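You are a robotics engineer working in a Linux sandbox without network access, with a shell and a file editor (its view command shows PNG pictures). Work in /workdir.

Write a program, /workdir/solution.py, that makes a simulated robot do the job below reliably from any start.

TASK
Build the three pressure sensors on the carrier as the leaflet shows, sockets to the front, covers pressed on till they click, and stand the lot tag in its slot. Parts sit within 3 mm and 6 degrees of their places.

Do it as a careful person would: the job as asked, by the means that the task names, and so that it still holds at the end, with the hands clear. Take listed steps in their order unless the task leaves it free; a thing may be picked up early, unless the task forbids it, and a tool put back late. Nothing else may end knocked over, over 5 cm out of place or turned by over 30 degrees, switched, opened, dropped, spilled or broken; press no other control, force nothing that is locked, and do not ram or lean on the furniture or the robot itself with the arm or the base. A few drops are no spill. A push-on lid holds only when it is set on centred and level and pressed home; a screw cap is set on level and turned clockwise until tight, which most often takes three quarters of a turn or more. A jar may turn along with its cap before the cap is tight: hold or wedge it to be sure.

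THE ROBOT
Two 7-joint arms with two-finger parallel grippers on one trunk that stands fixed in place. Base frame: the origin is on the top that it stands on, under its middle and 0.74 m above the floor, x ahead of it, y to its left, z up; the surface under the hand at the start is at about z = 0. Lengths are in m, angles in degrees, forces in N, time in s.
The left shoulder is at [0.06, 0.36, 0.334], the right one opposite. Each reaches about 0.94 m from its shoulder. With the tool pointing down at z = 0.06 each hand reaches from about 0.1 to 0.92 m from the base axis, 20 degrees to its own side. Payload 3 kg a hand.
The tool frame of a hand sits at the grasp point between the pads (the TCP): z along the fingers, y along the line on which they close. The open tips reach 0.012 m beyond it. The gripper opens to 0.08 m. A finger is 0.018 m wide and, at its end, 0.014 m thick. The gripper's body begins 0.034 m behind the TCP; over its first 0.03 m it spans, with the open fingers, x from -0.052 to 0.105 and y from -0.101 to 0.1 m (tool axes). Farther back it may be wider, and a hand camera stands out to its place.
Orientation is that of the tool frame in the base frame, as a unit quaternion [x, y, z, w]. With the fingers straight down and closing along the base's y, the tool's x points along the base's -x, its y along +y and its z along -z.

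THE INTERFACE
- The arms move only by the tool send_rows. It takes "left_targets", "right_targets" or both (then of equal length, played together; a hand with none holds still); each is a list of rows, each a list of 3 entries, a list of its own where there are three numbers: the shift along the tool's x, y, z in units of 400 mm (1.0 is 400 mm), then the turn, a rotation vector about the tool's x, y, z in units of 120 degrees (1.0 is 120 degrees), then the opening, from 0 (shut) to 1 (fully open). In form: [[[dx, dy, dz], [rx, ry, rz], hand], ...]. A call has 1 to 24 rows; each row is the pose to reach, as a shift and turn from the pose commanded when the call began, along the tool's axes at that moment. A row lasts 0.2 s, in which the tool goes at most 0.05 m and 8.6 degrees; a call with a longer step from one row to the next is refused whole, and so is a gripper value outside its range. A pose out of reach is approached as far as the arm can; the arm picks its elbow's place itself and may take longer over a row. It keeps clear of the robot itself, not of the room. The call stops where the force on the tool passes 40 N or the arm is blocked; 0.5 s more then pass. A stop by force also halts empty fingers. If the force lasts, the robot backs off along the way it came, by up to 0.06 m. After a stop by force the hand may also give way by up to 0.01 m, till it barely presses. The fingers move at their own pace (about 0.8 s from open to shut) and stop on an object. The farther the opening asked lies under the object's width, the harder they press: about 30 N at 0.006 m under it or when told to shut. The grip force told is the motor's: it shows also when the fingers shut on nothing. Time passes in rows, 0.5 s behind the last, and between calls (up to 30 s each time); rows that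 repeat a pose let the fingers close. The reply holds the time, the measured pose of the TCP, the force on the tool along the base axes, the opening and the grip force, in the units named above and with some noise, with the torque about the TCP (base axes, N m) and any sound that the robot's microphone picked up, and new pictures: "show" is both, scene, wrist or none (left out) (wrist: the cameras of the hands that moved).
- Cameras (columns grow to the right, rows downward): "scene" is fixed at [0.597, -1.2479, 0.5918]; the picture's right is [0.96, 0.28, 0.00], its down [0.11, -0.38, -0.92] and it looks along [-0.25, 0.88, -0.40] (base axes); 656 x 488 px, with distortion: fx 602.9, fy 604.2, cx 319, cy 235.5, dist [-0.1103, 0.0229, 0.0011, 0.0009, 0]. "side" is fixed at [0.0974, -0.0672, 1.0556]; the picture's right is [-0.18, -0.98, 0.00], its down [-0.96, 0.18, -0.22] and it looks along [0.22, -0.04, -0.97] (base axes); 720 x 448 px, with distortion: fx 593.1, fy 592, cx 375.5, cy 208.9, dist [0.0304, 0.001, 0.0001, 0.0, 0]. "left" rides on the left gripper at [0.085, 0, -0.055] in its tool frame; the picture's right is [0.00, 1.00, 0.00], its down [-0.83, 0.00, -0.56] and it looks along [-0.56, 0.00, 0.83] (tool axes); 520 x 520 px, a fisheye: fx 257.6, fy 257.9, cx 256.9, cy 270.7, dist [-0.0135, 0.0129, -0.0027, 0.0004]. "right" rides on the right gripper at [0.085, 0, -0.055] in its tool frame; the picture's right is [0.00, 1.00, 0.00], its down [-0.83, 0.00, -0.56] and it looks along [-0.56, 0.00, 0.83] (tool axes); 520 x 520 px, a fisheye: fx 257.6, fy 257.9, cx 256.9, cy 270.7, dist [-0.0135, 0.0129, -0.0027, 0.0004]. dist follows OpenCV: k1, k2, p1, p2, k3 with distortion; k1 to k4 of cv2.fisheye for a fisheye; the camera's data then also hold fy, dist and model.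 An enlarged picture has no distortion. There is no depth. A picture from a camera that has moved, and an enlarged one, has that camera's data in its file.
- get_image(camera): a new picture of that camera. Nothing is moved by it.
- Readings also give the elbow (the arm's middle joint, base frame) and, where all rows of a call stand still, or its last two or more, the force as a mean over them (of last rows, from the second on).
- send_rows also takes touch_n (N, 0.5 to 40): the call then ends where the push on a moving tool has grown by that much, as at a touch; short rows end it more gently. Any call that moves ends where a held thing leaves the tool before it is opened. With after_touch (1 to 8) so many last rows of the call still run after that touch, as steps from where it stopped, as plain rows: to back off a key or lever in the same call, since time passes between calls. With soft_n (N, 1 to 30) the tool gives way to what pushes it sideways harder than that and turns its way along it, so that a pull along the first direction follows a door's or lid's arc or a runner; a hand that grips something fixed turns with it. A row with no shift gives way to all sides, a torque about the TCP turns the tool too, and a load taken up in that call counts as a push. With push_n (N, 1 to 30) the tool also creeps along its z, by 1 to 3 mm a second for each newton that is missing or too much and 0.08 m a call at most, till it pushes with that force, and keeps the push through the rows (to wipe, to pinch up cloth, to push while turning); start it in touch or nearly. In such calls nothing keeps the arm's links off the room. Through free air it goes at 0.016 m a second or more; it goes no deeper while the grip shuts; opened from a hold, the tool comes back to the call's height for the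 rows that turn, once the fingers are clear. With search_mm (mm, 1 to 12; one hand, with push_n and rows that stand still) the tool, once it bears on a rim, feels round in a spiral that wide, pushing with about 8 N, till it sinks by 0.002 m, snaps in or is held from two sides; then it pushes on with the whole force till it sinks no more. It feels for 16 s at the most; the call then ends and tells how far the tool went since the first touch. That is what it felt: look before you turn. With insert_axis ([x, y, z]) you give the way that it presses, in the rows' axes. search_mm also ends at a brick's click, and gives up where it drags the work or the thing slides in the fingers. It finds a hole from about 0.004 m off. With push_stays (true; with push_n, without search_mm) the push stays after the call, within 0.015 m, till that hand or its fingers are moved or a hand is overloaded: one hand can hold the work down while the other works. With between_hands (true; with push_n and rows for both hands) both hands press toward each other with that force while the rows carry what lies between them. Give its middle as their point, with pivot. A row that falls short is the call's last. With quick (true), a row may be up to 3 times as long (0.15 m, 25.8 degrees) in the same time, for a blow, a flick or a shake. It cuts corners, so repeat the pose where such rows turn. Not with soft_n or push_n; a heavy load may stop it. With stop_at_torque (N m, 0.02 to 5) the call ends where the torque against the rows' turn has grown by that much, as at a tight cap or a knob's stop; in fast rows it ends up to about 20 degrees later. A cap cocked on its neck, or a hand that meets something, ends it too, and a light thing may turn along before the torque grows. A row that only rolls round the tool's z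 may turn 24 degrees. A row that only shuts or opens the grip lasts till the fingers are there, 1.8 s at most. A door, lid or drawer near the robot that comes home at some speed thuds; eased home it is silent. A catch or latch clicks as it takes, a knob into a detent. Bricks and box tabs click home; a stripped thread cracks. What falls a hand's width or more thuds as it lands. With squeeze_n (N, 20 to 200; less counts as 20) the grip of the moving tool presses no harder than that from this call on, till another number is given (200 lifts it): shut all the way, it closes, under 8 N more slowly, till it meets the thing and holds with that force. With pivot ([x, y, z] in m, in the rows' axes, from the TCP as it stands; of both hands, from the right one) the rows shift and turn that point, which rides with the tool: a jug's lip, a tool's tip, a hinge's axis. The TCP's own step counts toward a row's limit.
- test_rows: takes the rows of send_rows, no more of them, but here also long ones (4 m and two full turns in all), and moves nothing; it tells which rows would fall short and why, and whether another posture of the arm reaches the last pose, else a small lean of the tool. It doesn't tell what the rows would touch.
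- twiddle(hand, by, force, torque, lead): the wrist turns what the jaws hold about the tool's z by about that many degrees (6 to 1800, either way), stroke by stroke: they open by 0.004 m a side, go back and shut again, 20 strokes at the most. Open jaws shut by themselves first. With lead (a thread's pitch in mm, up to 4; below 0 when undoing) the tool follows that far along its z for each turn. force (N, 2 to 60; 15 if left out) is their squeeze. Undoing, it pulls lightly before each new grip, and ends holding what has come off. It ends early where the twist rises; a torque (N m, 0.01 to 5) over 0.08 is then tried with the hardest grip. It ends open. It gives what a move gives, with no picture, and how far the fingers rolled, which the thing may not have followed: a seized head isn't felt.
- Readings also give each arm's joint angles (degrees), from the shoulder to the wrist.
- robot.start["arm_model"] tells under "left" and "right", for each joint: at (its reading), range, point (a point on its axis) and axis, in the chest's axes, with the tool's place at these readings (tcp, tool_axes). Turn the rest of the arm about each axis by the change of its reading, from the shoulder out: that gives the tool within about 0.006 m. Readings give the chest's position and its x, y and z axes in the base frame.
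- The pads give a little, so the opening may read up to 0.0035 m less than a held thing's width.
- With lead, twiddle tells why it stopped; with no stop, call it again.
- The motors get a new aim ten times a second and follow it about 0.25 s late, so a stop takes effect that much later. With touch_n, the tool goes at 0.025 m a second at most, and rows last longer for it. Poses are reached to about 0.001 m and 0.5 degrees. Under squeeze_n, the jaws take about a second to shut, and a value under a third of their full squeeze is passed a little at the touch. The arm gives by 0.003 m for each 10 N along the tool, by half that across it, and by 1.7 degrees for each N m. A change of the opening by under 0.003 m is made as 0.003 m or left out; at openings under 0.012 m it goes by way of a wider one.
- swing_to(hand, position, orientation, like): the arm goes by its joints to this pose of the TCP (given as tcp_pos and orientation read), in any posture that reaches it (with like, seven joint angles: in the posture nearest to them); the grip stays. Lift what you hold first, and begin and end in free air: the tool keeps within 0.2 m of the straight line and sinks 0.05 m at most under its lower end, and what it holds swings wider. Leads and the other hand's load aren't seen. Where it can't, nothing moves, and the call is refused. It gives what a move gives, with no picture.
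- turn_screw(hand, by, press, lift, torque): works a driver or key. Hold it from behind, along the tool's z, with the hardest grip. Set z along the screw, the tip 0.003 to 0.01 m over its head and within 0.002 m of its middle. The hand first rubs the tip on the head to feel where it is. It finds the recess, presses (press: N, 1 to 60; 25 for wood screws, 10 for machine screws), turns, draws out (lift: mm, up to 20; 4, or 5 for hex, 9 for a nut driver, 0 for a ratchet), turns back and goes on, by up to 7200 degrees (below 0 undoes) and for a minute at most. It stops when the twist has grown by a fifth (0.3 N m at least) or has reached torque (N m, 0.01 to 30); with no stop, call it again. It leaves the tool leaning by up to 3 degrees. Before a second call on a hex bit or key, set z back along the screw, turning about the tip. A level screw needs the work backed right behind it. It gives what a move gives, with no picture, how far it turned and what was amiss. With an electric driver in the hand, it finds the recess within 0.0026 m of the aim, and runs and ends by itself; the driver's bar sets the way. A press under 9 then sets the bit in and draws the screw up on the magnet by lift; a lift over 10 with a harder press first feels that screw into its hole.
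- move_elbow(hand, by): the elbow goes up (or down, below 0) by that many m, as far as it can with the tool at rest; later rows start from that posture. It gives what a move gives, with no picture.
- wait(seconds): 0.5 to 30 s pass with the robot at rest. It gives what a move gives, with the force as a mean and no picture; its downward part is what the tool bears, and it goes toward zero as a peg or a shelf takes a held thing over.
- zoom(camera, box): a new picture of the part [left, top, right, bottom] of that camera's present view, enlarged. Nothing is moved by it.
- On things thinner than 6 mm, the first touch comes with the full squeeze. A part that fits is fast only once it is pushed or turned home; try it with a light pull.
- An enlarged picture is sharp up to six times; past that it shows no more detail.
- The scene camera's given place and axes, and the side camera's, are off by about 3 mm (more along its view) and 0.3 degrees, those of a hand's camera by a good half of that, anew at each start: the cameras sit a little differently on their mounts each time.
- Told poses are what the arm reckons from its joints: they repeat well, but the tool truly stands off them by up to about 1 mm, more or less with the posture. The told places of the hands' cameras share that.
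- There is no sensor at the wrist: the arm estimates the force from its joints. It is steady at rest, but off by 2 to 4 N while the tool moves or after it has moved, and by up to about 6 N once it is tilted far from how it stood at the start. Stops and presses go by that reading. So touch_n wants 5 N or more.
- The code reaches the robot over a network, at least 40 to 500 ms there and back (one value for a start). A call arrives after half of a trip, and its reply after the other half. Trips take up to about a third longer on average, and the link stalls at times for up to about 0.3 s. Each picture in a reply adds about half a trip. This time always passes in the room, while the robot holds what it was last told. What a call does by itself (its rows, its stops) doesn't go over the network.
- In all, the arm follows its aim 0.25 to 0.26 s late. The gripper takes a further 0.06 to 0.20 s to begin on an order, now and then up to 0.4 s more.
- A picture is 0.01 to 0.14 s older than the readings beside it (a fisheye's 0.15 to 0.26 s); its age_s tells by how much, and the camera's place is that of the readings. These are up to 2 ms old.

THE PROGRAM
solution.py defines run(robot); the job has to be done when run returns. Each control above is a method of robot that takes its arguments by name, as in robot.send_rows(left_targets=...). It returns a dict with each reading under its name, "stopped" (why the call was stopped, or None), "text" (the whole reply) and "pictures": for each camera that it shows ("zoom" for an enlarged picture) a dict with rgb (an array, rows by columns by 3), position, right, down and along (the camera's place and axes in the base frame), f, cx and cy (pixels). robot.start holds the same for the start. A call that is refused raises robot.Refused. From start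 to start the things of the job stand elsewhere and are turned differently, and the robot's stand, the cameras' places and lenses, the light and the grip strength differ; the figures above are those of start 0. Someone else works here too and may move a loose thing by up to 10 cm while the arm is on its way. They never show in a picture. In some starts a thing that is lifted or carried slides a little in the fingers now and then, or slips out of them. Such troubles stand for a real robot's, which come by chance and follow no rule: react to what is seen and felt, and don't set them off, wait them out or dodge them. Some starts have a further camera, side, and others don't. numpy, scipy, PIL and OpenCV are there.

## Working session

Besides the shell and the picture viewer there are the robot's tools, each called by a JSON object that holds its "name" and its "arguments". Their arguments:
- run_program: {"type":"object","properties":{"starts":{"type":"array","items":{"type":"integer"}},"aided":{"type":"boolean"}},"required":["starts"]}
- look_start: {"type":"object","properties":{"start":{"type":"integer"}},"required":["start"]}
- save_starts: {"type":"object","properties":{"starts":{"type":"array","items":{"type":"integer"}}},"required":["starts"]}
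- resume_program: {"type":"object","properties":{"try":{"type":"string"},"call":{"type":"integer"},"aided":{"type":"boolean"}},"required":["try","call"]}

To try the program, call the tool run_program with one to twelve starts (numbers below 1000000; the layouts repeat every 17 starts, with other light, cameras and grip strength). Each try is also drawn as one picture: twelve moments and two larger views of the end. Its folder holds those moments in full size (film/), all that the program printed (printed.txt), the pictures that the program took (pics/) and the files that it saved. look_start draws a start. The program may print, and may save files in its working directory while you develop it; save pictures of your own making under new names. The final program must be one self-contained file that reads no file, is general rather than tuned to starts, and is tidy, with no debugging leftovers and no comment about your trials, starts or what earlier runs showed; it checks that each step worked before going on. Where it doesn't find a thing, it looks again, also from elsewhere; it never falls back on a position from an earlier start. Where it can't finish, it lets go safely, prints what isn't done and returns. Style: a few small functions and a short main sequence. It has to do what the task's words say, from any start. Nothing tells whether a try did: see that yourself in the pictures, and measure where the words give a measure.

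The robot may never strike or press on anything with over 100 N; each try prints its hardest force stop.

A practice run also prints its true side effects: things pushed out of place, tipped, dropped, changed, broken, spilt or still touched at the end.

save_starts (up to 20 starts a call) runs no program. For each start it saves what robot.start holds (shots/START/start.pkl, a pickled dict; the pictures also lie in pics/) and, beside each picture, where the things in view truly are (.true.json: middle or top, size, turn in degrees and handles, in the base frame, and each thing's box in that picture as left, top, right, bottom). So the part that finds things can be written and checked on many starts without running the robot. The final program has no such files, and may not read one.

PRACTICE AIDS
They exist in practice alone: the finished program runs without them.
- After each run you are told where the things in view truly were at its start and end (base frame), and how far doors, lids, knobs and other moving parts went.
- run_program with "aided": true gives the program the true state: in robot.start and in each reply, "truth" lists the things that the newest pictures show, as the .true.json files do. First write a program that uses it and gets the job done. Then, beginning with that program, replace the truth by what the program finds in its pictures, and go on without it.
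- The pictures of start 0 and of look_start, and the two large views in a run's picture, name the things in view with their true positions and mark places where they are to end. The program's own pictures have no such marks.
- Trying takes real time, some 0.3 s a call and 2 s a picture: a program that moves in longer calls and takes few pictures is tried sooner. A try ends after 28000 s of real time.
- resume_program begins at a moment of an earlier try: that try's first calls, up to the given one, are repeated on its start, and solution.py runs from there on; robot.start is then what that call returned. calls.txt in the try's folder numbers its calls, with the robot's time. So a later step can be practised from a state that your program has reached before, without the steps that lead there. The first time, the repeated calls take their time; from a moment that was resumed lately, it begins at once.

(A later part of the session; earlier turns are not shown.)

```bash
cd /workdir; cat dev/p1_shapes.py dev/p3_hand.py
```

```text
"""Builds the three pressure sensors on the carrier and stands the lot tag in its slot.

Lengths are in mm, angles in degrees, poses are 4 x 4 matrices. A thing's frame lies in the middle
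of its foot, with x to the back, y to the left and z up. Things are found by laying their outlines
over the pictures of the hand cameras.
"""
from contextlib import suppress
from dataclasses import dataclass
from functools import cached_property
from itertools import product

import cv2
import numpy as np
from numpy.lib.stride_tricks import sliding_window_view
from numpy.linalg import inv, norm
from scipy.spatial import ConvexHull
from scipy.spatial.transform import Rotation

# ---------------------------------------------------------------- geometry

UP = np.array([0, 0, 1.0])


def pose(x=0, y=0, z=0, yaw=0, pitch=0, roll=0):
    T = np.eye(4)
    T[:3, :3] = Rotation.from_euler("ZYX", [yaw, pitch, roll], degrees=True).as_matrix()
    T[:3, 3] = x, y, z
    return T


def turned(vector):
    T = np.eye(4)
    T[:3, :3] = Rotation.from_rotvec(vector, degrees=True).as_matrix()
    return T


def about(point, vector):
    return pose(*point) @ turned(vector) @ pose(*-point)


def unit(vector):
    return vector / norm(vector)


def rotation(a, b):
    """The rotation vector that takes the direction a to b."""
    axis = np.cross(a, b)
    return axis / (norm(axis) + 1e-9) * np.degrees(np.arctan2(norm(axis), a @ b))


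def tilt(T):
    return np.degrees(np.arccos(T[2, 2].clip(-1, 1)))


def carry(T, points):
    return points @ T[:3, :3].T + T[:3, 3]


def turn_between(A, B):
    """The rotation vector from A to B, in A's axes."""
    return Rotation.from_matrix(A[:3, :3].T @ B[:3, :3]).as_rotvec(degrees=True)


def is_near(A, B, distance, angle):
    return norm(A[:3, 3] - B[:3, 3]) < distance and norm(turn_between(A, B)) < angle


def grid(reach, step):
    ticks = np.arange(-reach, reach + step / 2, step)
    return np.array([(x, y, 0) for x, y in product(ticks, ticks)])


def oblong(x0, x1, y0, y1, z):
    return np.array([(x0, y0, z), (x1, y0, z), (x1, y1, z), (x0, y1, z)], float)


def circle(radius, z, x=0, y=0, n=16):
    a = np.arange(n) * 2 * np.pi / n
    radius *= 1 + (np.pi / n) ** 2 / 3
    return np.stack([x + radius * np.cos(a), y + radius * np.sin(a), z + 0 * a], 1)


def block(x0, x1, y0, y1, z0, z1, chamfer=0.0):
    return np.vstack([oblong(x0 + i, x1 - i, y0 + j, y1 - j, z)
                      for i, j, k in chamfer * (1 - np.eye(3)) for z in (z0 + k, z1 - k)])


def stack(x0, x1, y0, y1, *levels):
    """The corners of an oblong body, given as (inset, height) of its levels."""
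    return np.vstack([oblong(x0 + i, x1 - i, y0 + i, y1 - i, z) for i, z in levels])


def pieces(a, b, length):
    ends = np.linspace(a, b, 2 + int(norm(b - a) / length))
    return list(zip(ends, ends[1:]))


def creases(body, piece):
    """The pieces of a convex body's edges, each with the planes of the two faces that meet there."""
    hull = ConvexHull(body)
    for (i, k), j in np.ndenumerate(hull.neighbors):
        a, b = body[np.delete(hull.simplices[i], k)]
        if i < j and norm(b - a) > 1.7 and not np.allclose(*hull.equations[[i, j]], atol=1e-3):
            yield from ((ends, hull.equations[[i, j]]) for ends in pieces(a, b, piece))


class Shape:
    """Convex bodies, with closed lines marked on them. Walls stand for a body that is hollow."""

    def __init__(self, bodies, marks=(), walls=None, piece=9.3):
        lines = [line for body in bodies for line in creases(body, piece)]
        lines += [(ends, [(0, 0, 0, 1), (0, 0, 0, -1)])
                  for mark in marks for a, b in zip(mark, np.roll(mark, 1, 0)) for ends in pieces(a, b, piece)]
        self.edges, self.faces = map(np.array, zip(*lines))
        self.solids = [np.unique(ConvexHull(b).equations.round(5), axis=0) for b in walls or bodies]
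        self.corners = np.vstack(bodies)
        self.points = np.vstack([self.edges.reshape(-1, 3), *(walls or []), *(b.mean(0) for b in walls or bodies)])
        self.boxes = [((b.min(0) + b.max(0)) / 2, np.ptp(b, axis=0)) for b in bodies + (walls or [])]
        self.middle, self.size = self.boxes[0]
        self.skin = self.middle + 0.85 * (np.mean([ends for ends, _ in creases(bodies[0], piece)], 1) - self.middle)

    def hides(self, T, points, eye):
        points, eye = carry(inv(T), points), carry(inv(T), eye)
        hidden = np.zeros(len(points), bool)
        for planes in self.solids:
            a, b = (p @ planes[:, :3].T + planes[:, 3] + 0.15 for p in (points, eye))
            crossing = a / (a - b + 1e-9)
            enter = np.where(a > 0, np.where(b > 0, 2, crossing), 0).max(1)
            hidden |= enter < np.where((a <= 0) & (b > 0), crossing, 1).min(1)
        return hidden

    def outline(self, T, eye, others=()):
        """The pieces of its silhouette and of its marks that neither it nor the others hide."""
        facing = self.faces @ np.append(carry(inv(T), eye), 1) > 0
        edges = carry(T, self.edges[facing[:, 0] != facing[:, 1]])
        for shape, place in [(self, T), *others]:
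            near_ends = 0.6 * edges + 0.4 * edges.mean(1, keepdims=True)
            edges = edges[~shape.hides(place, near_ends.reshape(-1, 3), eye).reshape(-1, 2).any(1)]
        return edges

    def lowest(self, T):
        return carry(T, self.corners)[:, 2].min()

    def gaps(self, points):
        """How near each point, given in its frame, comes to it; below 0 inside."""
        return np.min([(points @ planes[:, :3].T + planes[:, 3]).max(1) for planes in self.solids], 0)

    def pinches(self, turns):
        """Where it can be pinched: the middle, the axis, the width, and the points at which both sides are solid."""
        for (middle, size), axis, turn in product(self.boxes, np.eye(3), turns):
            ticks = [np.linspace(-s / 2, s / 2, 3 + int(s)) if s else [0] for s in size * (1 - axis)]
            points = carry(pose(*middle, turn), np.array(list(product(*ticks))))
            width, axis = size @ axis, carry(pose(yaw=turn), axis)
            points = points[np.maximum(*(self.gaps(points + side * width * axis) for side in (0.5, -0.5))) < 0.3]
            if len(points) and width < 76:
                yield middle, axis, width, points


def meet(a, A, b, B, margin):
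    """Whether two shapes come nearer than the margin."""
    p, q = carry(A, a.corners), carry(B, b.corners)
    return (np.maximum(p.min(0) - q.max(0), q.min(0) - p.max(0)).max() < margin
            and min(a.gaps(carry(inv(A) @ B, b.points)).min(), b.gaps(carry(inv(B) @ A, a.points)).min()) < margin)


def mirrored(body):
    return [body * (i, j, 1) for i, j in product((1, -1), (1, -1))]


def fence(x, y, thickness, z0, z1):
    """Four walls round a hollow."""
    return mirrored(block(-x, x, y - thickness, y, z0, z1))[:2] + mirrored(block(x - thickness, x, -y, y, z0, z1))[::2]


PLATE, NESTS, SLOT = 8, (90, 0, -90), -149
BRACKET = [np.vstack([block(23.5, 39.5, 24.5, 29.5, PLATE, 12.8), oblong(23.5, 39.5, 26, 29.5, 15)]),
           np.vstack([block(34.5, 39.5, 13.5, 24.5, PLATE, 12.8), oblong(36, 39.5, 13.5, 24.5, 15)])]
CARRIER = Shape([stack(-67, 60, -170, 144, (0, 0), (0, PLATE - 1), (1, PLATE))]
                + [wall + (0, SLOT, 0) for wall in fence(29, 6, 2.8, PLATE, 18)]
                + [b + (0, y, 0) for leg in BRACKET for b in mirrored(leg) for y in NESTS], piece=17)
HOLDER = Shape([block(-110, 110, -115, 115, 0, 6), block(2, 8, -104, 104, 6, 13), block(38, 44, -104, 104, 6, 13)]
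               + [wall + (90, 0, 0) for wall in fence(6, 29, 2.8, 6, 16)], [oblong(-110, -96, -35, 35, 6)], piece=17)
SOCKET = block(-48, -32, -10, 10, 8, 19.6, 1.5)
POST = np.vstack([circle(radius, z, 23.65, 13.75, n=6) for radius, z in ((3.7, 3), (3.7, 13), (0.7, 17))])
HOUSING = Shape([stack(-34, 34, -24, 24, (1, 0), (0, 1), (0, 27), (1, 28)), SOCKET],
                [oblong(-31, 31, -21, 21, 28), circle(11.8, 7)],
                [SOCKET, block(-33, 33, -23, 23, 0, 3), block(-34, -31, -23, 23, 1, 27)]
                + fence(33, 23, 2, 0, 28) + mirrored(POST))
COVER = Shape([stack(-37.3, 37.3, -27.3, 27.3, (0, 0), (0, 9), (1, 10))],
              [oblong(-18, 2, -18, 18, 10), circle(4, 10, x=22, n=8), oblong(-34.6, 34.6, -24.6, 24.6, 0)],
              [stack(-37.3, 37.3, -27.3, 27.3, (0, 5.6), (0, 9), (1, 10))] + fence(37.3, 27.3, 2.7, 0, 9))
BOARD = Shape([block(-29.25, 29.25, -19.25, 19.25, 0, 1.6), block(-7, 7, -7, 7, 0.6, 13.7, 1)],
              mirrored(circle(3.3, 1.6, 23.65, 13.75, n=8)) + mirrored(oblong(14, 22, -4, 4, 2.3))[::2])
CELL = Shape([np.vstack([circle(8, 0), circle(9, 1), circle(9, 7.5), circle(8, 8.5)])],
             [circle(6.2, 8.6), circle(8.65, 7.85), circle(8.65, 0.65)])
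TAG = Shape([block(-1.5, 1.5, -25, 25, 0, 42, 0.6)])
LEAFLET = Shape([np.vstack([block(0, 193, -210, 210, 0, 3), oblong(132, 138, -210, 210, 265)])], piece=20)
FINGER = Shape([block(-9, 9, 0, 14, -9, 12), np.vstack([oblong(-9, 9, 5, 14, -9), block(-10.5, 10.5, 12, 26, -37, -26)])])
PALM = Shape([np.vstack([oblong(-22, 22, -100, 100, -35), block(-32, 32, -102, 102, -100, -55)]),
              block(-50, 50, -50, 50, -300, -100)], piece=15)
CAMERAS = Shape([block(65, 105, -20, 20, -78, -40), block(-52.5, -30, -21, 21, -82, -45.5)], piece=6)


# ---------------------------------------------------------------- hands

DOWN = pose(pitch=180)
BASES = {"left": np.array([60, 360]), "right": np.array([60, -360])}
LANE = 395  # with its wrist at this x, a hand can turn and travel sideways, clear of its own arm and of the leaflet
ROOMY, CRAMPED = 330, 268  # how far from its foot an arm likes to have its wrist, and how far it must
HIGH = 330  # above everything on the table


class Trouble(Exception):
    """A step that did not work."""


def between(A, B, step):
    """Poses on the straight way from A to B, a row apart."""
    shift, turn = B[:3, 3] - A[:3, 3], turn_between(A, B)
    count = 1 + int(max(norm(shift) / step, norm(turn) / 7))
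    return [pose(*shift * share) @ A @ turned(turn * share) for share in np.arange(1, count + 1) / count]


def raised(T, by):
    return pose(z=by) @ T


def wrist(T):
    return carry(T, np.array([0, 0, -210]))[:2]


def route(A, B):
    """The corners of the way from A to B."""
    if is_near(A, B, 40, 25):
        return [B]
    return [pose(LANE - max(wrist(T)[0], T[0, 3] - 45)) @ T for T in (A, B)] + [B]


def hand_shapes(T, width):
    return [(PALM, T), (FINGER, T @ pose(y=width / 2)), (FINGER, T @ pose(y=-width / 2, yaw=180))]


class Hand:
    def __init__(self, robot, side):
        self.robot, self.side, self.outward = robot, side, np.sign(BASES[side][1])
        self.part = self.load = self.span = None  # what it holds, its pose in the tool's frame, its width there
        self.clicked = self.parked = False
        self.read(robot.start)
        self.opening, self.camera_error = min(80, self.width), np.zeros(3)

    def read(self, reply):
        self.pose = pose(*1000 * np.array(reply[self.side + "_tcp_pos"]))
        self.pose[:3, :3] = Rotation.from_quat(reply[self.side + "_orientation"]).as_matrix()
        self.width = 1000 * reply[self.side + "_gripper_width"]
        self.force = np.array(reply[self.side + "_wrist_force"])
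        self.twisted = abs(reply[self.side + "_joint angles"][2]) > 30
        self.stopped, self.parked = reply["stopped"], False
        self.clicked |= "snap" in reply["text"]
        if self.part:
            self.part.pose = self.pose @ self.load
            if "left the tool" in reply["text"] or not self.spans(self.span):
                self.part = None
                raise Trouble("it slipped out of the fingers")

    def spans(self, width):
        return max(0.4, width - 4.5) < self.width < width + 3

    def rows(self, poses):
        return {self.side + "_targets": [[(carry(inv(self.pose), T[:3, 3]) / 400).tolist(),
                                          (turn_between(self.pose, T) / 120).tolist(), self.opening / 80] for T in poses]}

    def reaches(self, poses, spare):
        """Whether it can go from pose to pose, with this much to spare towards the arm's foot."""
        inward = [spare * unit(BASES[self.side] - T[:2, 3]) for T in poses]
        rows = self.rows([pose(*shift) @ T for shift, T in zip(inward, poses)])
        try:
            return "every row is in reach" in self.robot.test_rows(**rows)["text"]
        except self.robot.Refused:
            return False

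    def room(self, T):
        return norm(wrist(T) - BASES[self.side])

    def move(self, *goals, step=35, **options):
        """Goes straight from pose to pose, and tells whether it got there."""
        path = [T for A, B in zip((self.pose, *goals), goals) for T in between(A, B, step)]
        for first in range(0, len(path), 24):
            poses = path[first:first + 24]
            self.read(self.robot.send_rows(**self.rows(poses), **options))
            if self.stopped or not is_near(self.pose, poses[-1], 8, 1.5):
                return False
        return True

    def travel(self, goal):
        if not self.move(*route(self.pose, goal)) and (self.stopped or not self.swing(goal)):
            raise Trouble(self.stopped or f"the {self.side} hand fell short")

    def feel_to(self, *goals, step=5):
        return self.move(*goals, step=step, touch_n=8)

    def feel_round(self):
        """Feels in a spiral for the hole that what it holds has just missed."""
        self.read(self.robot.send_rows(**self.rows([self.pose] * 3), push_n=10, search_mm=4,
                                       insert_axis=(-self.pose[2, :3]).tolist()))

    def rise_to(self, height):
        if self.pose[2, 3] < height:
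            self.move(raised(self.pose, height - self.pose[2, 3]))

    def swing(self, goal):
        """Goes to the goal from high above, where the arm takes a posture with its elbow up. Tells whether it got there."""
        top, (x, y) = raised(goal, HIGH - goal[2, 3]), wrist(goal) - BASES[self.side]
        heading = -self.outward * np.degrees(np.arctan2(y, x))
        for back in (0, 130 * self.outward):
            if self.move(pose(max(0, LANE - wrist(self.pose)[0]), back, max(0, HIGH - self.pose[2, 3])) @ self.pose):
                break
        if self.pose[2, 3] > HIGH - 15:
            with suppress(self.robot.Refused):
                self.read(self.robot.swing_to(hand=self.side, position=(top[:3, 3] / 1000).tolist(),
                                              orientation=Rotation.from_matrix(top[:3, :3]).as_quat().tolist(),
                                              like=[heading, -30, 0, 150, 0, 70, heading]))
        return (is_near(self.pose, top, 20, 5) or self.move(*route(self.pose, top))) and self.move(goal)

    def set_fingers(self, opening):
        self.opening = min(80, opening)
        self.read(self.robot.send_rows(**self.rows([self.pose])))

    def view(self, picture):
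        return View(picture, self.pose[:3, :3] @ self.camera_error, hand_shapes(self.pose, self.width))

    def look(self):
        self.read(self.robot.wait(seconds=0.5))
        return self.view(self.robot.get_image(camera=self.side)["pictures"][self.side])

    def look_at(self, point, radius=65):
        """An enlarged view of what lies round the point."""
        wide = self.look()
        half = min(200, radius / wide.pixel(point))
        middle = wide.project(point).clip(half, len(wide.rgb) - half)
        box = np.hstack([middle - half, middle + half]).astype(int).tolist()
        view = self.view(self.robot.zoom(camera=self.side, box=box)["pictures"]["zoom"])
        view.match_light(wide, point + grid(30, 3))
        return view
```

```bash
cd /workdir; cat dev/p4_job.py
```

```text
# ---------------------------------------------------------------- the things


def held(tips, x=0, yaw=0, lean=0):
    """The tool's pose in a part's frame, with the finger tips this high above the part's foot."""
    return pose(x, 0, tips + 12 * np.cos(np.radians(lean)) + 9 * np.sin(np.radians(abs(lean))), yaw, lean) @ DOWN


@dataclass(eq=False)
class Kind:
    shape: Shape
    painted: float = 1  # the least share of it that shows its paint
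    crisp: float = 1  # the least share of its outline that shows when it is in its seat
    width: float = 0  # between the fingers, as it is set in
    entry: float = 0  # how high above its seat it may first touch something
    grips: tuple = ()  # those with which it can be set in, the best first
    places: tuple = ()  # in the holder
    turns: tuple = (0,)  # those about z that leave it the same
    shade: float = 1  # how bright it looks, for its paint


@dataclass(eq=False)
class Thing:
    name: str
    kind: Kind
    paint: str = None
    hand: Hand = None
    host: "Thing" = None
    seat: np.ndarray = None  # in the host's frame
    pose: np.ndarray = None  # where it was last seen
    done: bool = False
    tried: tuple = ()  # the tool's poses at which it was gripped

    @property
    def shape(self):
        return self.kind.shape

    @property
    def middle(self):
        return carry(self.pose, self.shape.middle)

    @property
    def goal(self):
        return self.host.pose @ self.seat


HOUSINGS = Kind(HOUSING, 0.65, 0.65, 48, 7, [held(11), *(held(10, 21, lean=lean) for lean in (15, 25, 35, 45))], shade=0.55)
CELLS = Kind(CELL, 0.4, 0.42, 18, 4, [held(4.2, yaw=90)], [pose(-58, y, 6) for y in (70, 0, -70)], range(-180, 180, 5))
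BOARDS = Kind(BOARD, 0.45, 0.5, 14, 15, [held(4.5, yaw=90), held(4.5, yaw=-90)], [pose(23, y, 13) for y in (74, 0, -74)])
COVERS = Kind(COVER, 0.85, 0.62, 54.6, 7, [held(2), held(2, -12), held(2, -24), held(2, -24, lean=-10),
                                           *(held(1.5, 15, lean=lean) for lean in (20, 35))])
TAGS = Kind(TAG, 0.4, 0.75, 50, 10, [held(26, lean=lean) for lean in (0, 15, 25)], [pose(90, 0, 6)], (0, 180))


class Bench:
    """What is known of the table. The parts are listed in the order of the leaflet's steps."""

    def __init__(self, left, right):
        self.hands = left, right
        self.carrier = Thing("carrier", Kind(CARRIER), "orange", left, pose=pose(), done=True)
        self.holder = Thing("holder", Kind(HOLDER), "white", right)
        self.leaflet = Thing("leaflet", Kind(LEAFLET))
        housings = [Thing(f"{paint} housing", HOUSINGS, paint, left, self.carrier, pose(0, y, PLATE))
                    for paint, y in zip(("white", "black", "blue"), NESTS)]
        cells = [Thing(f"cell of the {h.name}", CELLS, "brass", right, h, pose(z=3.5)) for h in housings]
        boards = [Thing(f"{paint} board", BOARDS, paint, right, h, pose(z=13))
                  for paint, h in zip(("red", "green", "yellow"), housings)]
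        covers = [Thing(f"{h.paint} cover", COVERS, h.paint, left, h, pose(z=22.4)) for h in housings]
        tag = Thing("lot tag", TAGS, "yellow", right, self.carrier, pose(0, SLOT, PLATE, 90))
        self.parts = [*housings[::-1], *cells, *boards, *covers, tag]
        self.bare = np.zeros(TABLE_GRID.shape[:2], bool)

    @property
    def loose(self):
        return [part for part in self.parts if part.pose is not None and not part.done]

    def around(self, thing):
        things = self.carrier, self.holder, self.leaflet, *self.parts
        return [(t.shape, t.pose) for t in things if t.pose is not None and t is not thing]

    def off_middle(self, points):
        """How far to the side of the table's middle the points lie. The carrier stands in that middle."""
        return abs(points[..., 1] - self.carrier.pose[1, 3])

    @property
    def workspace(self):
        off_feet = norm(abs(TABLE_GRID[..., :2]) - BASES["left"], axis=2) > 100
        return off_feet & (abs(TABLE_GRID[..., 0] - 360) < 320) & (self.off_middle(TABLE_GRID) < 590)

    def lookout(self, hand, y, height=250, lean=10):
        """The hand's place for looking down at y: over the table, and clear of where the other hand is parked."""
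        middle = self.carrier.pose[1, 3] * hand.outward
        y = np.clip(y * hand.outward, max(middle - 440, -480) + 220, middle + 440) * hand.outward
        return pose(406 - 210 * np.sin(np.radians(lean)), y, height, pitch=lean) @ DOWN

    def park(self, hand):
        if not (hand.parked or hand.swing(self.lookout(hand, 480 * hand.outward, HIGH))):
            raise Trouble(f"the {hand.side} hand can't get out of the way")
        hand.parked = True

    def other(self, hand):
        return self.hands[hand is self.hands[0]]


# ---------------------------------------------------------------- finding

SURE = 0.42  # an outline that fits better than this is taken for the thing
UNSEEN = "it is nowhere to be seen"


def look_from(hand, y, bench):
    bench.park(bench.other(hand))
    hand.swing(bench.lookout(hand, y))
    view = hand.look()
    bench.bare |= view.painted(TABLE_GRID, "table")
    return view


def locate(plate, places, bench):
    """Finds the carrier or the holder, looking from one place after the other, and gives the view that shows it."""
    for y in places:
        view = look_from(plate.hand, y, bench)
        for spot in patches(view.painted(TABLE_GRID + 10 * UP, plate.paint) & bench.workspace, 250)[:4]:
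            poses = [pose(*spot, yaw) for yaw in range(-48, 49, 2)]
            T, quality = hunt(view, plate.shape, poses, grid(70, 3.5), 3.5, (10, 10, 1, 0.1, 0.1, 5))
            if quality > 0.48:
                plate.pose = raised(T, -T[2, 3])
                return view
    raise Trouble(f"the {plate.name} is nowhere to be seen")


def find_leaflet(views):
    trials = [hunt(view, LEAFLET, [pose(x, y, 0, yaw) for x in (470, 545) for yaw in range(-12, 13, 3)],
                   grid(40, 5), 5, (20, 20, 1, 0.1, 0.1, 5))[0] for view in views for y in range(-300, 301, 75)]
    return max(trials, key=lambda T: sum(len(view.outline(LEAFLET, T)[0]) * fit([view], LEAFLET, T, [1] * 6)[1] for view in views))


def lookalikes(part, bench):
    """The known things whose paint could be taken for the part's."""
    paints = (part.paint, "yellow") if part.kind is CELLS else (part.paint,)
    return [t for t in bench.parts if t.paint in paints and t is not part and t.pose is not None]


def tinted(view, part, bench, points):
    """Which of the points show the part's paint, other than on a thing that is known."""
    mask = view.painted(points, part.paint, part.kind.shade)
    for thing in lookalikes(part, bench):
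        mask[mask] = ~thing.shape.hides(thing.pose, 2 * points[mask] - view.eye, view.eye)
    return mask


def spots_like(view, part, bench):
    lift = (5 + part.shape.middle[2]) * UP
    return patches(tinted(view, part, bench, TABLE_GRID + lift) & bench.workspace, np.median(part.shape.size)) + lift


def cell_share(view, cell, T, share, bench):
    """How well the colours agree with a cell. On the table, its brass shows as such only where it mirrors the ceiling."""
    middle, rim = carry(T, CELL.middle), circle(1, 0, n=24)
    points = carry(T, np.vstack([9 * rim + CELL.middle, 7.6 * rim + 8.5 * UP, 5 * rim]))
    normals, sight = np.vstack([rim, 0 * rim + UP, 0 * rim - UP]) @ T[:3, :3].T, unit(view.eye - middle)
    bright = points[(normals @ sight > 0.25) & (2 * normals @ sight * normals[:, 2] > sight[2] + 0.1)]
    share = max(share, min(1, 2 * tinted(view, cell, bench, bright).mean()) if len(bright) else 0.5)
    if sight @ T[:3, 2] > 0.35:
        return share * min(1, 1.2 - view.painted(carry(T, circle(3.5, 8.5)), cell.paint).mean())
    return share * max(0, 1 - 3 * view.painted(middle + circle(15, 0), cell.paint).mean())


def paint_share(view, part, T, bench):
    """From 0 to 1: how well the colours in sight agree with the pose."""
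    points = carry(T, part.shape.skin)
    for shape, place in bench.around(part):
        points = points[~shape.hides(place, points, view.eye)]
    if not len(points):
        return 0
    share = min(1, view.painted(points, part.paint, part.kind.shade).mean() / part.kind.painted)
    return cell_share(view, part, T, share, bench) if part.kind is CELLS else share


def likeness(view, part, T, quality, bench):
    loose = [(t.shape, t.pose) for t in bench.loose if t is not part]
    in_sight = len(view.outline(part.shape, T, loose)[0]) / len(part.shape.outline(T, view.eye))
    return quality * paint_share(view, part, T, bench) * min(1, in_sight / 0.7)


def find_on_table(view, part, bench):
    """The best place for the upright part on the table, and how like the part that looks."""
    shape, findings = part.shape, []
    for spot in spots_like(view, part, bench)[:6]:
        T, quality = hunt(view, shape, [pose(*spot[:2], 0, yaw) for yaw in range(-88, 89, 8)], grid(16, 2), 2, (10, 10, 0.1, 0.1, 0.1, 8))
        if not any(meet(shape, T, *other, -4) for other in bench.around(part)):
            findings.append((T, likeness(view, part, T, quality, bench)))
    return best(findings)


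def find_in_holder(view, part, bench):
    """The free place in the holder that shows most of the part's paint, and how much."""
    places = [bench.holder.pose @ place for place in part.kind.places]
    free = [T for T in places if not any(t.pose is not None and is_near(t.pose, T, 1, 1) for t in bench.parts)]
    return best((T, paint_share(view, part, T, bench)) for T in free)


def survey(bench):
    """Looks over the whole table and notes where everything lies."""
    left, right = bench.hands
    locate(bench.carrier, (0, 200, -200), bench)
    calibrate(right, bench)
    calibrate(left, bench)
    views = [look_from(left, 0, bench), look_from(left, 350, bench), locate(bench.holder, (-370, -200, -500), bench)]
    bench.leaflet.pose = find_leaflet(views)
    for part in bench.parts:
        if part.kind.places:
            T, sureness = find_in_holder(views[2], part, bench)
        else:
            T, sureness = best(find_on_table(view, part, bench) for view in views[:2])
        part.pose = T if sureness > (0.25 if part.kind is CELLS else SURE) else None
    for part in bench.parts:
        if part.pose is None:
            with suppress(Trouble):
                search(part, bench)


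def calibrate(hand, bench):
    """Finds how far the camera is off its given place, by looking at the carrier from two sides."""
    carrier, rows, seen = bench.carrier, [], []
    bench.park(bench.other(hand))
    for yaw in (0, -90 * hand.outward):
        hand.travel(carrier.pose @ pose(z=80, yaw=yaw) @ DOWN)
        T, quality = hunt(hand.look(), CARRIER, [carrier.pose], grid(8, 2), 2, (5, 5, 5, 0.05, 0.05, 2), bench.around(carrier))
        if quality < SURE:
            raise Trouble("the carrier is not where it was seen")
        rows.append(np.hstack([np.eye(3)[:, :2], -hand.pose[:3, :3]]))
        seen.append(T[:3, 3])
    solution = np.linalg.lstsq(np.vstack(rows), np.hstack(seen), rcond=None)[0]
    hand.camera_error = hand.camera_error + solution[2:]
    carrier.pose = pose(*np.append(solution[:2], 0) - T[:3, 3]) @ T


def face_up(T):
    axis = abs(T[2, :3]).argmax()
    return axis, np.sign(T[2, axis])


def laid_flat(shape, T):
    axis, sign = face_up(T)
    up = UP - T[2, 2] * T[:3, 2] if shape is CELL and axis < 2 else sign * T[:3, axis]
    return about(carry(T, shape.middle), rotation(up, UP)) @ T


def is_flat(shape, T):
    return is_near(T, laid_flat(shape, T), 9, 1)


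def print_up(views, T):
    """The tag's outline is the same either way up; its print lies in its upper half."""
    flipped, word = T @ about(TAG.middle, (180, 0, 0)), grid(3.5, 0.5)[:, [2, 0, 1]] * (1, 3, 1) + (0, 0, 31.5)
    if tilt(T) < 35 or tilt(T) > 145:
        return min(T, flipped, key=tilt)
    return max(T, flipped, key=lambda U: sum(view.colours(carry(U, word))[:, 0].std() for view in views))


def merit(views, part, T, bench):
    """How much of the pictures a pose explains, and whether the part could lie like that."""
    shape, others, seen = part.shape, bench.around(part), 0
    if any(t.kind is part.kind and norm(t.middle - carry(T, shape.middle)) < 6.5 for t in lookalikes(part, bench)):
        return 0
    for view in views:
        U, quality = fit([view], shape, T, (1, 1, 0.01, 0.01, 0.01, 0.5), others, 1.5)
        rays = view.outline(shape, U, others)[0] - view.eye
        length = (norm(np.cross(rays[:, 0], rays[:, 1]), axis=1) / norm(rays[:, 0], axis=1)).sum()
        agrees = np.exp(-(norm(U[:3, 3] - T[:3, 3]) / 3.5) ** 2)
        seen += length / (4 * np.sort(shape.size)[1:].sum()) * (quality - 0.3) * agrees
    stands = shape.lowest(T) < 3 and (shape is BOARD or is_flat(shape, T) or shape is TAG and tilt(T) < 8)
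    rests = stands or any(meet(shape, T, *other, 3.5) for other in others)
    possible = 1 if rests and not any(meet(shape, T, *other, -2.5) for other in others) else 0.25
    return seen * np.mean([paint_share(view, part, T, bench) for view in views]) * possible


def settled(views, part, T, tipping, bench):
    """The pose near T that fits both views, and its merit."""
    shape, others, reach = part.shape, bench.around(part), 1.5 if part.kind is CELLS else 4
    T, _ = fit(views[:1], shape, T, (10, 10, 3, tipping, tipping, 15), reach=reach)
    T, _ = shifted(views[1], shape, T, np.outer(range(-15, 40), unit(views[0].eye - carry(T, shape.middle))), 1)
    T, _ = fit(views, shape, T, (10, 10, 10, tipping, tipping, 15), others, reach)
    if shape.lowest(T) < 3:
        T, _ = fit(views, shape, raised(T, -shape.lowest(T)), (3, 3, 0.01, tipping / 5, tipping / 5, 3), others)
    return T, merit(views, part, T, bench) * (1.25 if is_flat(shape, T) else 0.9)


def recognise(views, part, spot, bench):
    """The part's pose near the spot, however it lies, from two enlarged views."""
    shape = part.shape
    poses = guesses(views[0], shape, spot, lambda points: tinted(views[0], part, bench, points))
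    poses = [T for k, T in enumerate(poses) if k < 10 or sum(face_up(U) == face_up(T) for U in poses[:k]) < 3]
    poses += [T @ about(shape.middle, turn) for T in poses[:3] for turn in 180 * np.eye(3)]
    findings = ranked(settled(views, part, T, 15, bench) for T in poses)
    poses = [laid_flat(shape, T) for T in poses + [T for T, _ in findings[:3]]]
    if shape is CELL:
        poses += [pose(*carry(poses[-3], CELL.middle), yaw, 90) @ pose(*-CELL.middle) for yaw in range(0, 360, 20)]
    T, worth = best(findings + [settled(views, part, T, 0.01, bench) for T in poses])
    if shape is BOARD and part.pose is not None:
        T = min(T, T @ pose(yaw=180), key=lambda U: norm(turn_between(U, part.pose)))
    if shape is CELL:
        T = T @ pose(yaw=np.degrees(np.arctan2(T[0, 1], T[0, 0])))
    return print_up(views, T) if shape is TAG else T, worth


def examine(part, spot, bench):
    """Looks at the spot from two sides."""
    hand, views = part.hand, []
    y = bench.lookout(hand, spot[1] + 90 * hand.outward)[1, 3]
    y = bench.lookout(hand, y - 180 * hand.outward)[1, 3]
    for side in (0, 180):
        hand.travel(bench.lookout(hand, y + side * hand.outward, lean=np.clip((370 - spot[0]) / 6, 10, 35)))
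        views.append(hand.look_at(spot, 90))
    for thing in bench.loose + [bench.holder]:
        if thing is not part and norm(thing.middle - spot) < 60 + thing.shape.size.max() / 2:
            T, quality = fit(views, thing.shape, thing.pose, (3, 3, 0.1, 0.1, 0.1, 2), bench.around(thing), 4)
            thing.pose = T if quality > 0.55 else thing.pose
    return recognise(views[::-1], part, spot, bench)


def likely_spots(part, bench):
    """Where the part may be: near where it was last seen, then all over the table. Looks round as far as is needed."""
    hand = part.hand
    last = [] if part.pose is None else [np.append(part.middle[:2], 8 + part.shape.middle[2])]
    for y in [spot[1] for spot in last] + [y * hand.outward for y in (150, 450, -200)]:
        spots = list(spots_like(look_from(hand, y, bench), part, bench))
        near = [spot for spot in spots[:12] if last and norm(spot - last[0]) < 70]
        yield from near[:2] + last + spots[:6] + [t.middle for t in lookalikes(part, bench) if t.kind is not CELLS]


def search(part, bench):
    seen, findings = [], []
    for spot in likely_spots(part, bench):
        if all(norm(spot - other) > 22 for other in seen):
            seen.append(spot)
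            findings.append(examine(part, spot, bench))
            if findings[-1][1] > (0.2 if part.kind is CELLS else 0.42):
                break
    T, worth = best(findings)
    if worth < 0.15:
        raise Trouble(UNSEEN)
    part.pose = T


def sight(part, bench, sure):
    """Measures the part anew from close by."""
    view, upright = part.hand.look(), abs(part.pose[2, 2])
    spin = 0.01 if part.kind is CELLS and upright > 0.7 else 8
    tipping = 0.01 if is_flat(part.shape, part.pose) and not (part.kind is TAGS and upright > 0.7) else 2
    poses = [about(part.middle, yaw * UP) @ part.pose for yaw in (-spin, 0, spin)]
    T, quality = hunt(view, part.shape, poses, grid(12, 2), 2, (10, 10, 0.2, tipping, tipping, spin), bench.around(part))
    if likeness(view, part, T, quality, bench) < sure * (0.7 if part.kind is CELLS else 1):
        raise Trouble("it is not where it was seen")
    part.pose = T


def sight_host(view, part, T, bench):
    """Measures anew where the part is to go, with the part at T. Tells whether its host is still there."""
    host = part.host
    others = [(part.shape, T)] + [other for other in bench.around(host) if other[1] is not part.pose]
    if len(view.outline(host.shape, host.pose, others)[0]) < 12:
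        return True
    found, quality = fit([view], host.shape, host.pose, (3, 3, 1, 0.05, 0.05, 1), others, 1.8)
    if quality > 0.35:
        host.pose = found
    return quality > 0.35


def sight_load(view, part):
    """Measures how the part lies between the fingers, where it may have slid."""
    hand, findings = part.hand, []
    along_sight = (hand.pose @ pose(pitch=-50))[:3, :3]
    slack = (3, 1, 0.1, 0.1, 1, 0.1) if part.kind is CELLS else (5, 1, 5, 0.5, 8, 0.5)
    for x, z, pitch in sorted(product(range(-9, 10, 3), range(-9, 10, 3), (-16, -8, 0, 8, 16)), key=norm):
        findings.append(fit([view], part.shape, hand.pose @ pose(x, 0, z, pitch=pitch) @ hand.load, slack, axes=along_sight))
        if findings[-1][1] > 0.7 or findings[0][1] > 0.6:
            break
    T, quality = best(findings)
    if quality < 0.55:
        raise Trouble("it can't be made out between the fingers")
    part.pose, hand.load = T, inv(hand.pose) @ T


def is_seated(part, bench):
    view = part.hand.look_at(carry(part.goal, part.shape.middle))
    sight_host(view, part, part.goal, bench)
    slack = (2, 2, 0.1, 2, 2, 0.1) if part.kind is CELLS else (2, 2, 2, 2, 2, 2)
    poses = [pose(*shift) @ part.goal for shift in grid(1.2, 1.2)]
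    T, quality = hunt(view, part.shape, poses, np.zeros((1, 3)), 1.2, slack, bench.around(part))
    if quality < part.kind.crisp or paint_share(view, part, T, bench) < 0.4 or not is_near(T, part.goal, 2.2, 4):
        return False
    part.pose = T
    return True
```

```bash
cd /workdir; cat dev/p2_vision.py; cat dev/t36.py; cat dev/drop.py; cat dev/rep.py
```

```text
# ---------------------------------------------------------------- vision

TABLE_BLUE = np.array([72, 113, 150])
CELL_SIZE = 4
TABLE_GRID = grid(660, CELL_SIZE).reshape(331, 331, 3) + (360, 0, 0)
PAINTS = {  # ranges of hue, saturation and value, in the light in which the table is TABLE_BLUE
    "white": ((-60, 300), (0, 0.2), (115, 999)), "black": ((-60, 300), (0, 0.45), (0, 115)),
    "blue": ((216, 250), (0.55, 1), (0, 999)), "red": ((-30, 14), (0.3, 1), (0, 999)),
    "green": ((85, 175), (0.2, 1), (0, 999)), "yellow": ((34, 65), (0.4, 1), (0, 999)),
    "brass": ((25, 65), (0.2, 1), (0, 999)), "orange": ((12, 33), (0.45, 1), (0, 999)),
    "table": ((195, 216), (0.25, 0.8), (60, 999))}


class View:
    """One picture of a hand camera, with the (shape, pose) pairs that stand in its way."""

    def __init__(self, picture, offset, screens):
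        self.camera, self.screens = picture, screens
        self.eye = 1000 * picture["position"] + offset
        self.axes = np.array([picture[k] for k in ("right", "down", "along")])
        self.rgb = cv2.GaussianBlur(picture["rgb"].astype(np.float32), (0, 0), 0.7)

    def project(self, points):
        c, p = self.camera, (points - self.eye) @ self.axes.T
        scale = 1 / np.maximum(p[..., 2], 1e-3)
        if c.get("model") == "fisheye":
            side = np.hypot(p[..., 0], p[..., 1]) + 1e-9
            angle = np.arctan2(side, p[..., 2])
            scale = np.where(angle < 1.08, angle * np.polyval([*c["dist"][::-1], 1], angle ** 2), 9) / side
        return p[..., :2] * scale[..., None] * (c["f"], c.get("fy", c["f"])) + (c["cx"], c["cy"])

    def shows(self, points):
        uv = self.project(points)
        return ((uv > 3) & (uv < np.array(self.rgb.shape[1::-1]) - 4)).all(-1)

    def colours(self, points):
        uv = self.project(points).astype(np.float32).reshape(len(points), -1, 2)
        return cv2.remap(self.rgb, uv, None, cv2.INTER_LINEAR, borderMode=cv2.BORDER_REPLICATE).reshape(points.shape)

    def contrast(self, points, side):
        """From 0 to 1: how much the picture differs on the two sides of the points."""
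        a, b = self.colours(points + side), self.colours(points - side)
        change = norm(a - b, axis=-1) / ((a + b).mean(-1) / 2 + 25)
        return change / (change + 0.4)

    @cached_property
    def gains(self):
        near = TABLE_GRID[norm(TABLE_GRID[..., :2] - self.eye[:2], axis=2) < 250]
        colours = self.colours(near[self.shows(near)])
        blueness = (colours[:, 2] - colours[:, 0]) / (colours.sum(1) + 30)
        low, high = np.percentile(blueness, [60, 90])
        return TABLE_BLUE / np.median(colours[(blueness >= low) & (blueness <= high)], 0)

    def match_light(self, other, points):
        self.gains = other.gains * other.colours(points).mean(0) / self.colours(points).mean(0)

    def painted(self, points, paint, shade=1):
        rgb = (self.colours(points) * self.gains / shade).astype(np.float32).reshape(len(points), -1, 3)
        hsv = cv2.cvtColor(rgb, cv2.COLOR_RGB2HSV).reshape(points.shape)
        hsv[..., 0] = (hsv[..., 0] + 60) % 360 - 60
        low, high = np.array(PAINTS[paint]).T
        return ((hsv >= low) & (hsv <= high)).all(-1) & self.shows(points)

    def pixel(self, point):
        return norm(point - self.eye) / self.camera["f"]

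    def outline(self, shape, T, others=()):
        """The pieces of outline in sight, and for each the direction across it and the line of sight."""
        edges = shape.outline(T, self.eye, [*self.screens, *others])
        edges = edges[self.shows(edges).all(1)]
        across = np.cross(edges[:, 0] - self.eye, edges[:, 1] - self.eye)
        return edges, across / norm(across, axis=1, keepdims=True)

    def nearest_edges(self, edges, across, reach):
        """How far across each piece an edge of the picture lies, and how strong that is."""
        step = max(0.7 * self.pixel(edges.mean((0, 1))), reach / 8)
        ticks = np.arange(-int(2 * reach / step) - 3, int(2 * reach / step) + 4) * step
        along = np.linspace(edges[:, 0], edges[:, 1], 9, axis=1)[:, 1:-1]
        profile = self.colours(along[:, :, None] + ticks[:, None] * across[:, None, None]).mean(1)
        slope = norm(profile[:, 2:] - profile[:, :-2], axis=2)
        before, here, after = slope[:, :-2], slope[:, 1:-1], slope[:, 2:]
        strength = here * (here >= np.maximum(before, after)) / (profile[:, 2:-2].mean(2) + 25)
        best = np.arange(len(edges)), (strength * np.exp(-(ticks[2:-2] / reach) ** 2 / 2)).argmax(1)
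        fine = (before - after)[best] / np.minimum((before - 2 * here + after)[best], -1e-6) / 2
        return ticks[2:-2][best[1]] + step * fine.clip(-0.5, 0.5), strength[best]


def patches(mask, size):
    """The middles of the patches of about this size in a mask of the table, the clearest first."""
    mask = cv2.morphologyEx(np.float32(mask), cv2.MORPH_CLOSE, np.ones([int(0.25 * size / CELL_SIZE) * 2 + 1] * 2))
    inner, outer = (cv2.GaussianBlur(mask, (0, 0), share * size / CELL_SIZE) for share in (0.35, 0.7))
    score = inner - outer
    peaks = (score == cv2.dilate(score, np.ones((7, 7)))) & (score > 0.03)
    return TABLE_GRID[peaks][np.argsort(-score[peaks])]


def fit(views, shape, T, slack, others=(), reach=2.5, axes=np.eye(3)):
    """The pose near T that lays the outline on the pictures' edges, and the share of it that then lies on one.

    slack is how far it may shift along and turn about the axes.
    """
    finest, moved = max(0.45, *(1.2 * view.pixel(carry(T, shape.middle)) for view in views)), np.zeros(6)
    for reach in np.geomspace(max(reach, finest), finest, 5).tolist() + [finest]:
        seen = [view.outline(shape, T, others) for view in views]
        seen = [(*outline, *view.nearest_edges(*outline, reach)) for view, outline in zip(views, seen) if len(outline[0]) > 5]
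        if not seen:
            return T, 0.0
        edges, across, off, strength = map(np.concatenate, zip(*seen))
        middle = carry(T, shape.middle)
        J = np.hstack([across @ axes, np.radians(np.cross(edges.mean(1) - middle, across)) @ axes])
        prior, step = np.diag(1 / np.square(slack)), np.zeros(6)
        for spread in (1, 0.6, 0.4, 0.4):
            weight = strength / (strength + 0.15) / ((off - J @ step) ** 2 + (spread * reach) ** 2)
            step = np.linalg.solve(J.T * weight @ J + prior, J.T * weight @ off - prior @ moved)
        T = pose(*axes @ step[:3]) @ about(middle, axes @ step[3:]) @ T
        moved += step
    return T, np.mean(np.exp(-((off - J @ step) / finest * 1.5) ** 2) * np.minimum(1, strength / 0.1))


def best(findings):
    return max(findings, key=lambda finding: finding[1], default=(np.eye(4), 0.0))


def shifted(view, shape, T, shifts, step):
    """The pose at that shift at which the outline lies on most contrast, and how much that is."""
    edges, across = view.outline(shape, T)
    if len(edges) < 6:
        return T, 0.0
    score = view.contrast(edges.mean(1) + shifts[:, None], across * max(0.7 * step, view.pixel(T[:3, 3]))).mean(1)
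    return pose(*shifts[score.argmax()]) @ T, score.max()


def hunt(view, shape, poses, shifts, step, slack, others=(), axes=np.eye(3)):
    """Tries each of the poses at each of the shifts, and fits the best few."""
    trials = ranked(shifted(view, shape, T, shifts, step) for T in poses)
    return best(fit([view], shape, T, slack, others, 1.2 * step, axes) for T, _ in trials[:4])


def ranked(findings):
    return sorted(findings, key=lambda finding: -finding[1])


def guesses(view, shape, spot, painted, reach=36, attitudes=200):
    """Poses of any attitude near the spot in which the shape would look like the picture, the likeliest first."""
    step, spins = 2 if shape is CELL else 3, np.arange(0, 360, 10)
    frame, distance = pose(*spot) @ turned(rotation(UP, view.eye - spot)), norm(view.eye - spot)
    n, m = int(52 / step), int(reach / step)
    plane = carry(frame, grid((n + m) * step, step)).reshape(2 * (n + m) + 1, -1, 3)
    weight = 0.5 + 0.5 * cv2.dilate(painted(plane).astype(np.float32), np.ones((3, 3)))
    maps = [view.contrast(plane, frame[:3, :3] @ side) * weight - 0.25 for side in circle(0.7 * step, 0, n=24)]
    windows = sliding_window_view(np.float32(maps), (2 * m + 1, 2 * m + 1), (1, 2))
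    trials = []
    for k in np.arange(0.5, attitudes):
        T = pose(pitch=np.degrees(np.arccos(1 - 2 * k / attitudes))) @ pose(yaw=137.5 * k) @ pose(*-shape.middle)
        edges = shape.outline(T, distance * UP)
        ends = edges @ (1, 1j, 0) / (1 - edges[..., 2] / distance) * np.exp(1j * np.radians(spins))[:, None, None]
        middles, along = ends.mean(2) / step + n + n * 1j, ends[..., 1] - ends[..., 0]
        index = np.rint([np.angle(along * 1j) * 12 / np.pi, middles.real, middles.imag]).astype(int)
        score = np.einsum("seij,e->sij", windows[tuple(index)], np.float32(abs(along[0])))
        s, i, j = np.unravel_index(score.argmax(), score.shape)
        shift = about(view.eye, rotation(spot - view.eye, plane[n + i, n + j] - view.eye))
        trials.append((shift @ frame @ pose(yaw=spins[s]) @ T, score.max()))
    return [T for T, _ in ranked(trials)]
exec(open('/workdir/dev/lib.py').read())
def zxy(T): return np.r_[T[:3,3],Rotation.from_matrix((T@DOWN)[:3,:3]).as_euler('ZXY',degrees=True)].round().astype(int)
def state(f):
    s=pickle.load(open(f,'rb')); b=Bench(FakeHand('left'),FakeHand('right'))
    for o in (b.carrier,b.holder,b.leaflet,*b.parts): o.pose,o.done=s['bench'][o.name]
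    b.bare=np.unpackbits(s['bare'])[:b.bare.size].reshape(b.bare.shape).astype(bool); return b
def chain(b,p,n=4):
    out=''
    for _ in range(n):
        c=choose_grip(p,b)
        if not c: return out+' NOGRIP'
        g=c[0]; h=p.hand
        if g.direct: return out+' direct'
        h.pose=raised(p.pose@g.tool,50); h.load=g.load; h.span=g.width; T=next(free_places(p,b),None)
        if T is None: return out+f' {zxy(h.pose)[3:]} NOPLACE'
        T=T[0]; out+=f' [{zxy(h.pose)[3:]} -> {zxy(T@inv(g.load))[[0,1,3,5]]} t{tilt(T):.0f}]'
        T=laid_flat(p.shape,T); p.pose=raised(T,-p.shape.lowest(T))
    return out+' LOOP'
def case(a):
    d,k=a; b=state(sorted(glob.glob(f'/workdir/runs/{d}/state*.pkl'))[0]); rng=np.random.default_rng(k); t0=time.time()
    for o in b.parts[:-1]: o.pose,o.done=o.goal,True
    p=b.parts[-1]; A,B=p.pose[:3,3],p.goal[:3,3]
    while True:
        s=A+(B-A)*rng.random(); s[0]=rng.uniform(250,440); T=pose(*s[:2],1.5,rng.uniform(-180,180),90)@pose(*-TAG.middle)
        if not any(meet(TAG,T,*o,1) for o in b.around(p)): break
    p.pose=T
    return f'{d[4:]} {s[:2].round()}'+chain(b,p)+f' {time.time()-t0:.0f}s'
if __name__=='__main__':
    D=['042_start15','042_start16','042_start2','042_start0','038_start9','038_start11','038_start12','038_start14']
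    for r in pmap(case,[(d,k+10*i) for i,d in enumerate(D) for k in range(2)]): print(r)


# ======== practice: let parts fall on the way, to exercise the recovery
_rng=np.random.default_rng(); _drop={'left':None,'part':None,'seen':set()}
DROP_P={HOUSINGS:.5,CELLS:.7,BOARDS:.7,COVERS:.5,TAGS:1}
_take0=take
def take(part,bench,*a):
    _drop.update(part=part,left=None)
    if part.name not in _drop['seen'] and _rng.random()<DROP_P[part.kind]: _drop['left']=int(_rng.integers(1,26))
    _drop['seen'].add(part.name)
    return _take0(part,bench,*a)
_ga=_Robot.__getattr__
def _ga2(s,k):
    f=_ga(s,k)
    if k!='send_rows': return f
    def g(**kw):
        key=[q for q in kw if q.endswith('targets')][0]; p=_drop['part']; rows=kw[key]
        if _drop['left'] is None or p.hand.part is None or rows[0][2]>0: return f(**kw)
        n=_drop['left']
        if 'touch_n' in kw: n=0; rows=[[[0,0,0],[0,0,0],0]]*3; kw={}
        if n>=len(rows): _drop['left']-=len(rows); return f(**kw)
        rows=[[a,b,min(1,(p.hand.span+8)/80) if i>=n else 0] for i,(a,b,c) in enumerate(rows[:n+3])]
        _drop['left']=None; r=f(**{**kw,key:rows}); r['stopped']='let fall in practice'; r['text']+=' left the tool'
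        _say('    FELL',p.name,np.round(1000*np.array(r[p.hand.side+'_tcp_pos'])))
        return r
    return g
_Robot.__getattr__=_ga2
_mount0=mount
def mount(part,bench,lost=False):
    if not (part.host.done or lost): return
    try: _mount0(part,bench,lost)
    except Trouble as e:
        _say('  ! GAVE UP',e); print('GAVE UP',e)
        try: clear(part.hand,bench)
        except Trouble: part.hand.part=None; part.hand.set_fingers(80)
import sys,glob,re,numpy as np
for d in sorted(glob.glob(f'/workdir/runs/{sys.argv[1]}_*'),key=lambda d:int(d.split('start')[1])):
    print('==',d.split('/')[-1],end=' ')
    try:
        L=[l for l in open(d+'/trace.txt').read().split('\n')[:-1] if 'elbow' in l]
        E=np.array([[int(v) for v in re.search(r'elbow \[(.*?)\]',l).group(1).split()] for l in L])
        i=abs(E[:,1]).argmax(); k=E[:,2].argmin()
        print('t',L[-1].split()[0],'elbow max|y|',E[i],L[i].split()[1],'min z',E[k],L[k].split()[1])
        out=[]
        for l in open(d+'/log.txt'):
            c=l.split()[1]; l=l.strip().replace('; the commanded pose is now the measured one','')
            if 'FELL' in l: out.append('\n  '+c+' FELL '+' '.join(l.split('FELL')[1].split('[')[0].split()[::1]).replace('of the ','').replace(' housing','' if 'cell' in l else ' hous'))
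            elif 'left the tool' in l: out.append('\n  '+c+' SLIP')
            elif 'recog' in l: out.append('r'+re.search(r'tilt (\d+) M',l).group(1)+('/'+l.split()[-1] if '|' in l else '')+':'+re.search(r' M (\S+)',l).group(1))
            elif 'OTHER' in l: out.append('O'+l.split('land ')[1].split()[0])
            elif 'slipped out' in l and out and out[-1][0]=='\n': pass
            elif ('STOP' in l and 'it sank' not in l) or 'MISSING' in l: out.append('['+c+' '+' '.join(l.split()[2:])[:110]+']')
            elif '  !' in l: out.append('['+c+' '+l.split('!')[1].strip()[:50]+']')
            elif 'HIGH' in l: out.append('H'+l.split('HIGH')[1].split()[0])
            elif ' SEATED' in l and 'NOT' not in l: out.append('.')
            elif 'cpu' in l: out.append('\n  '+' '.join(l.split()[2:]))
        print('  '+' '.join(out))
    except Exception as e: print(e)
```

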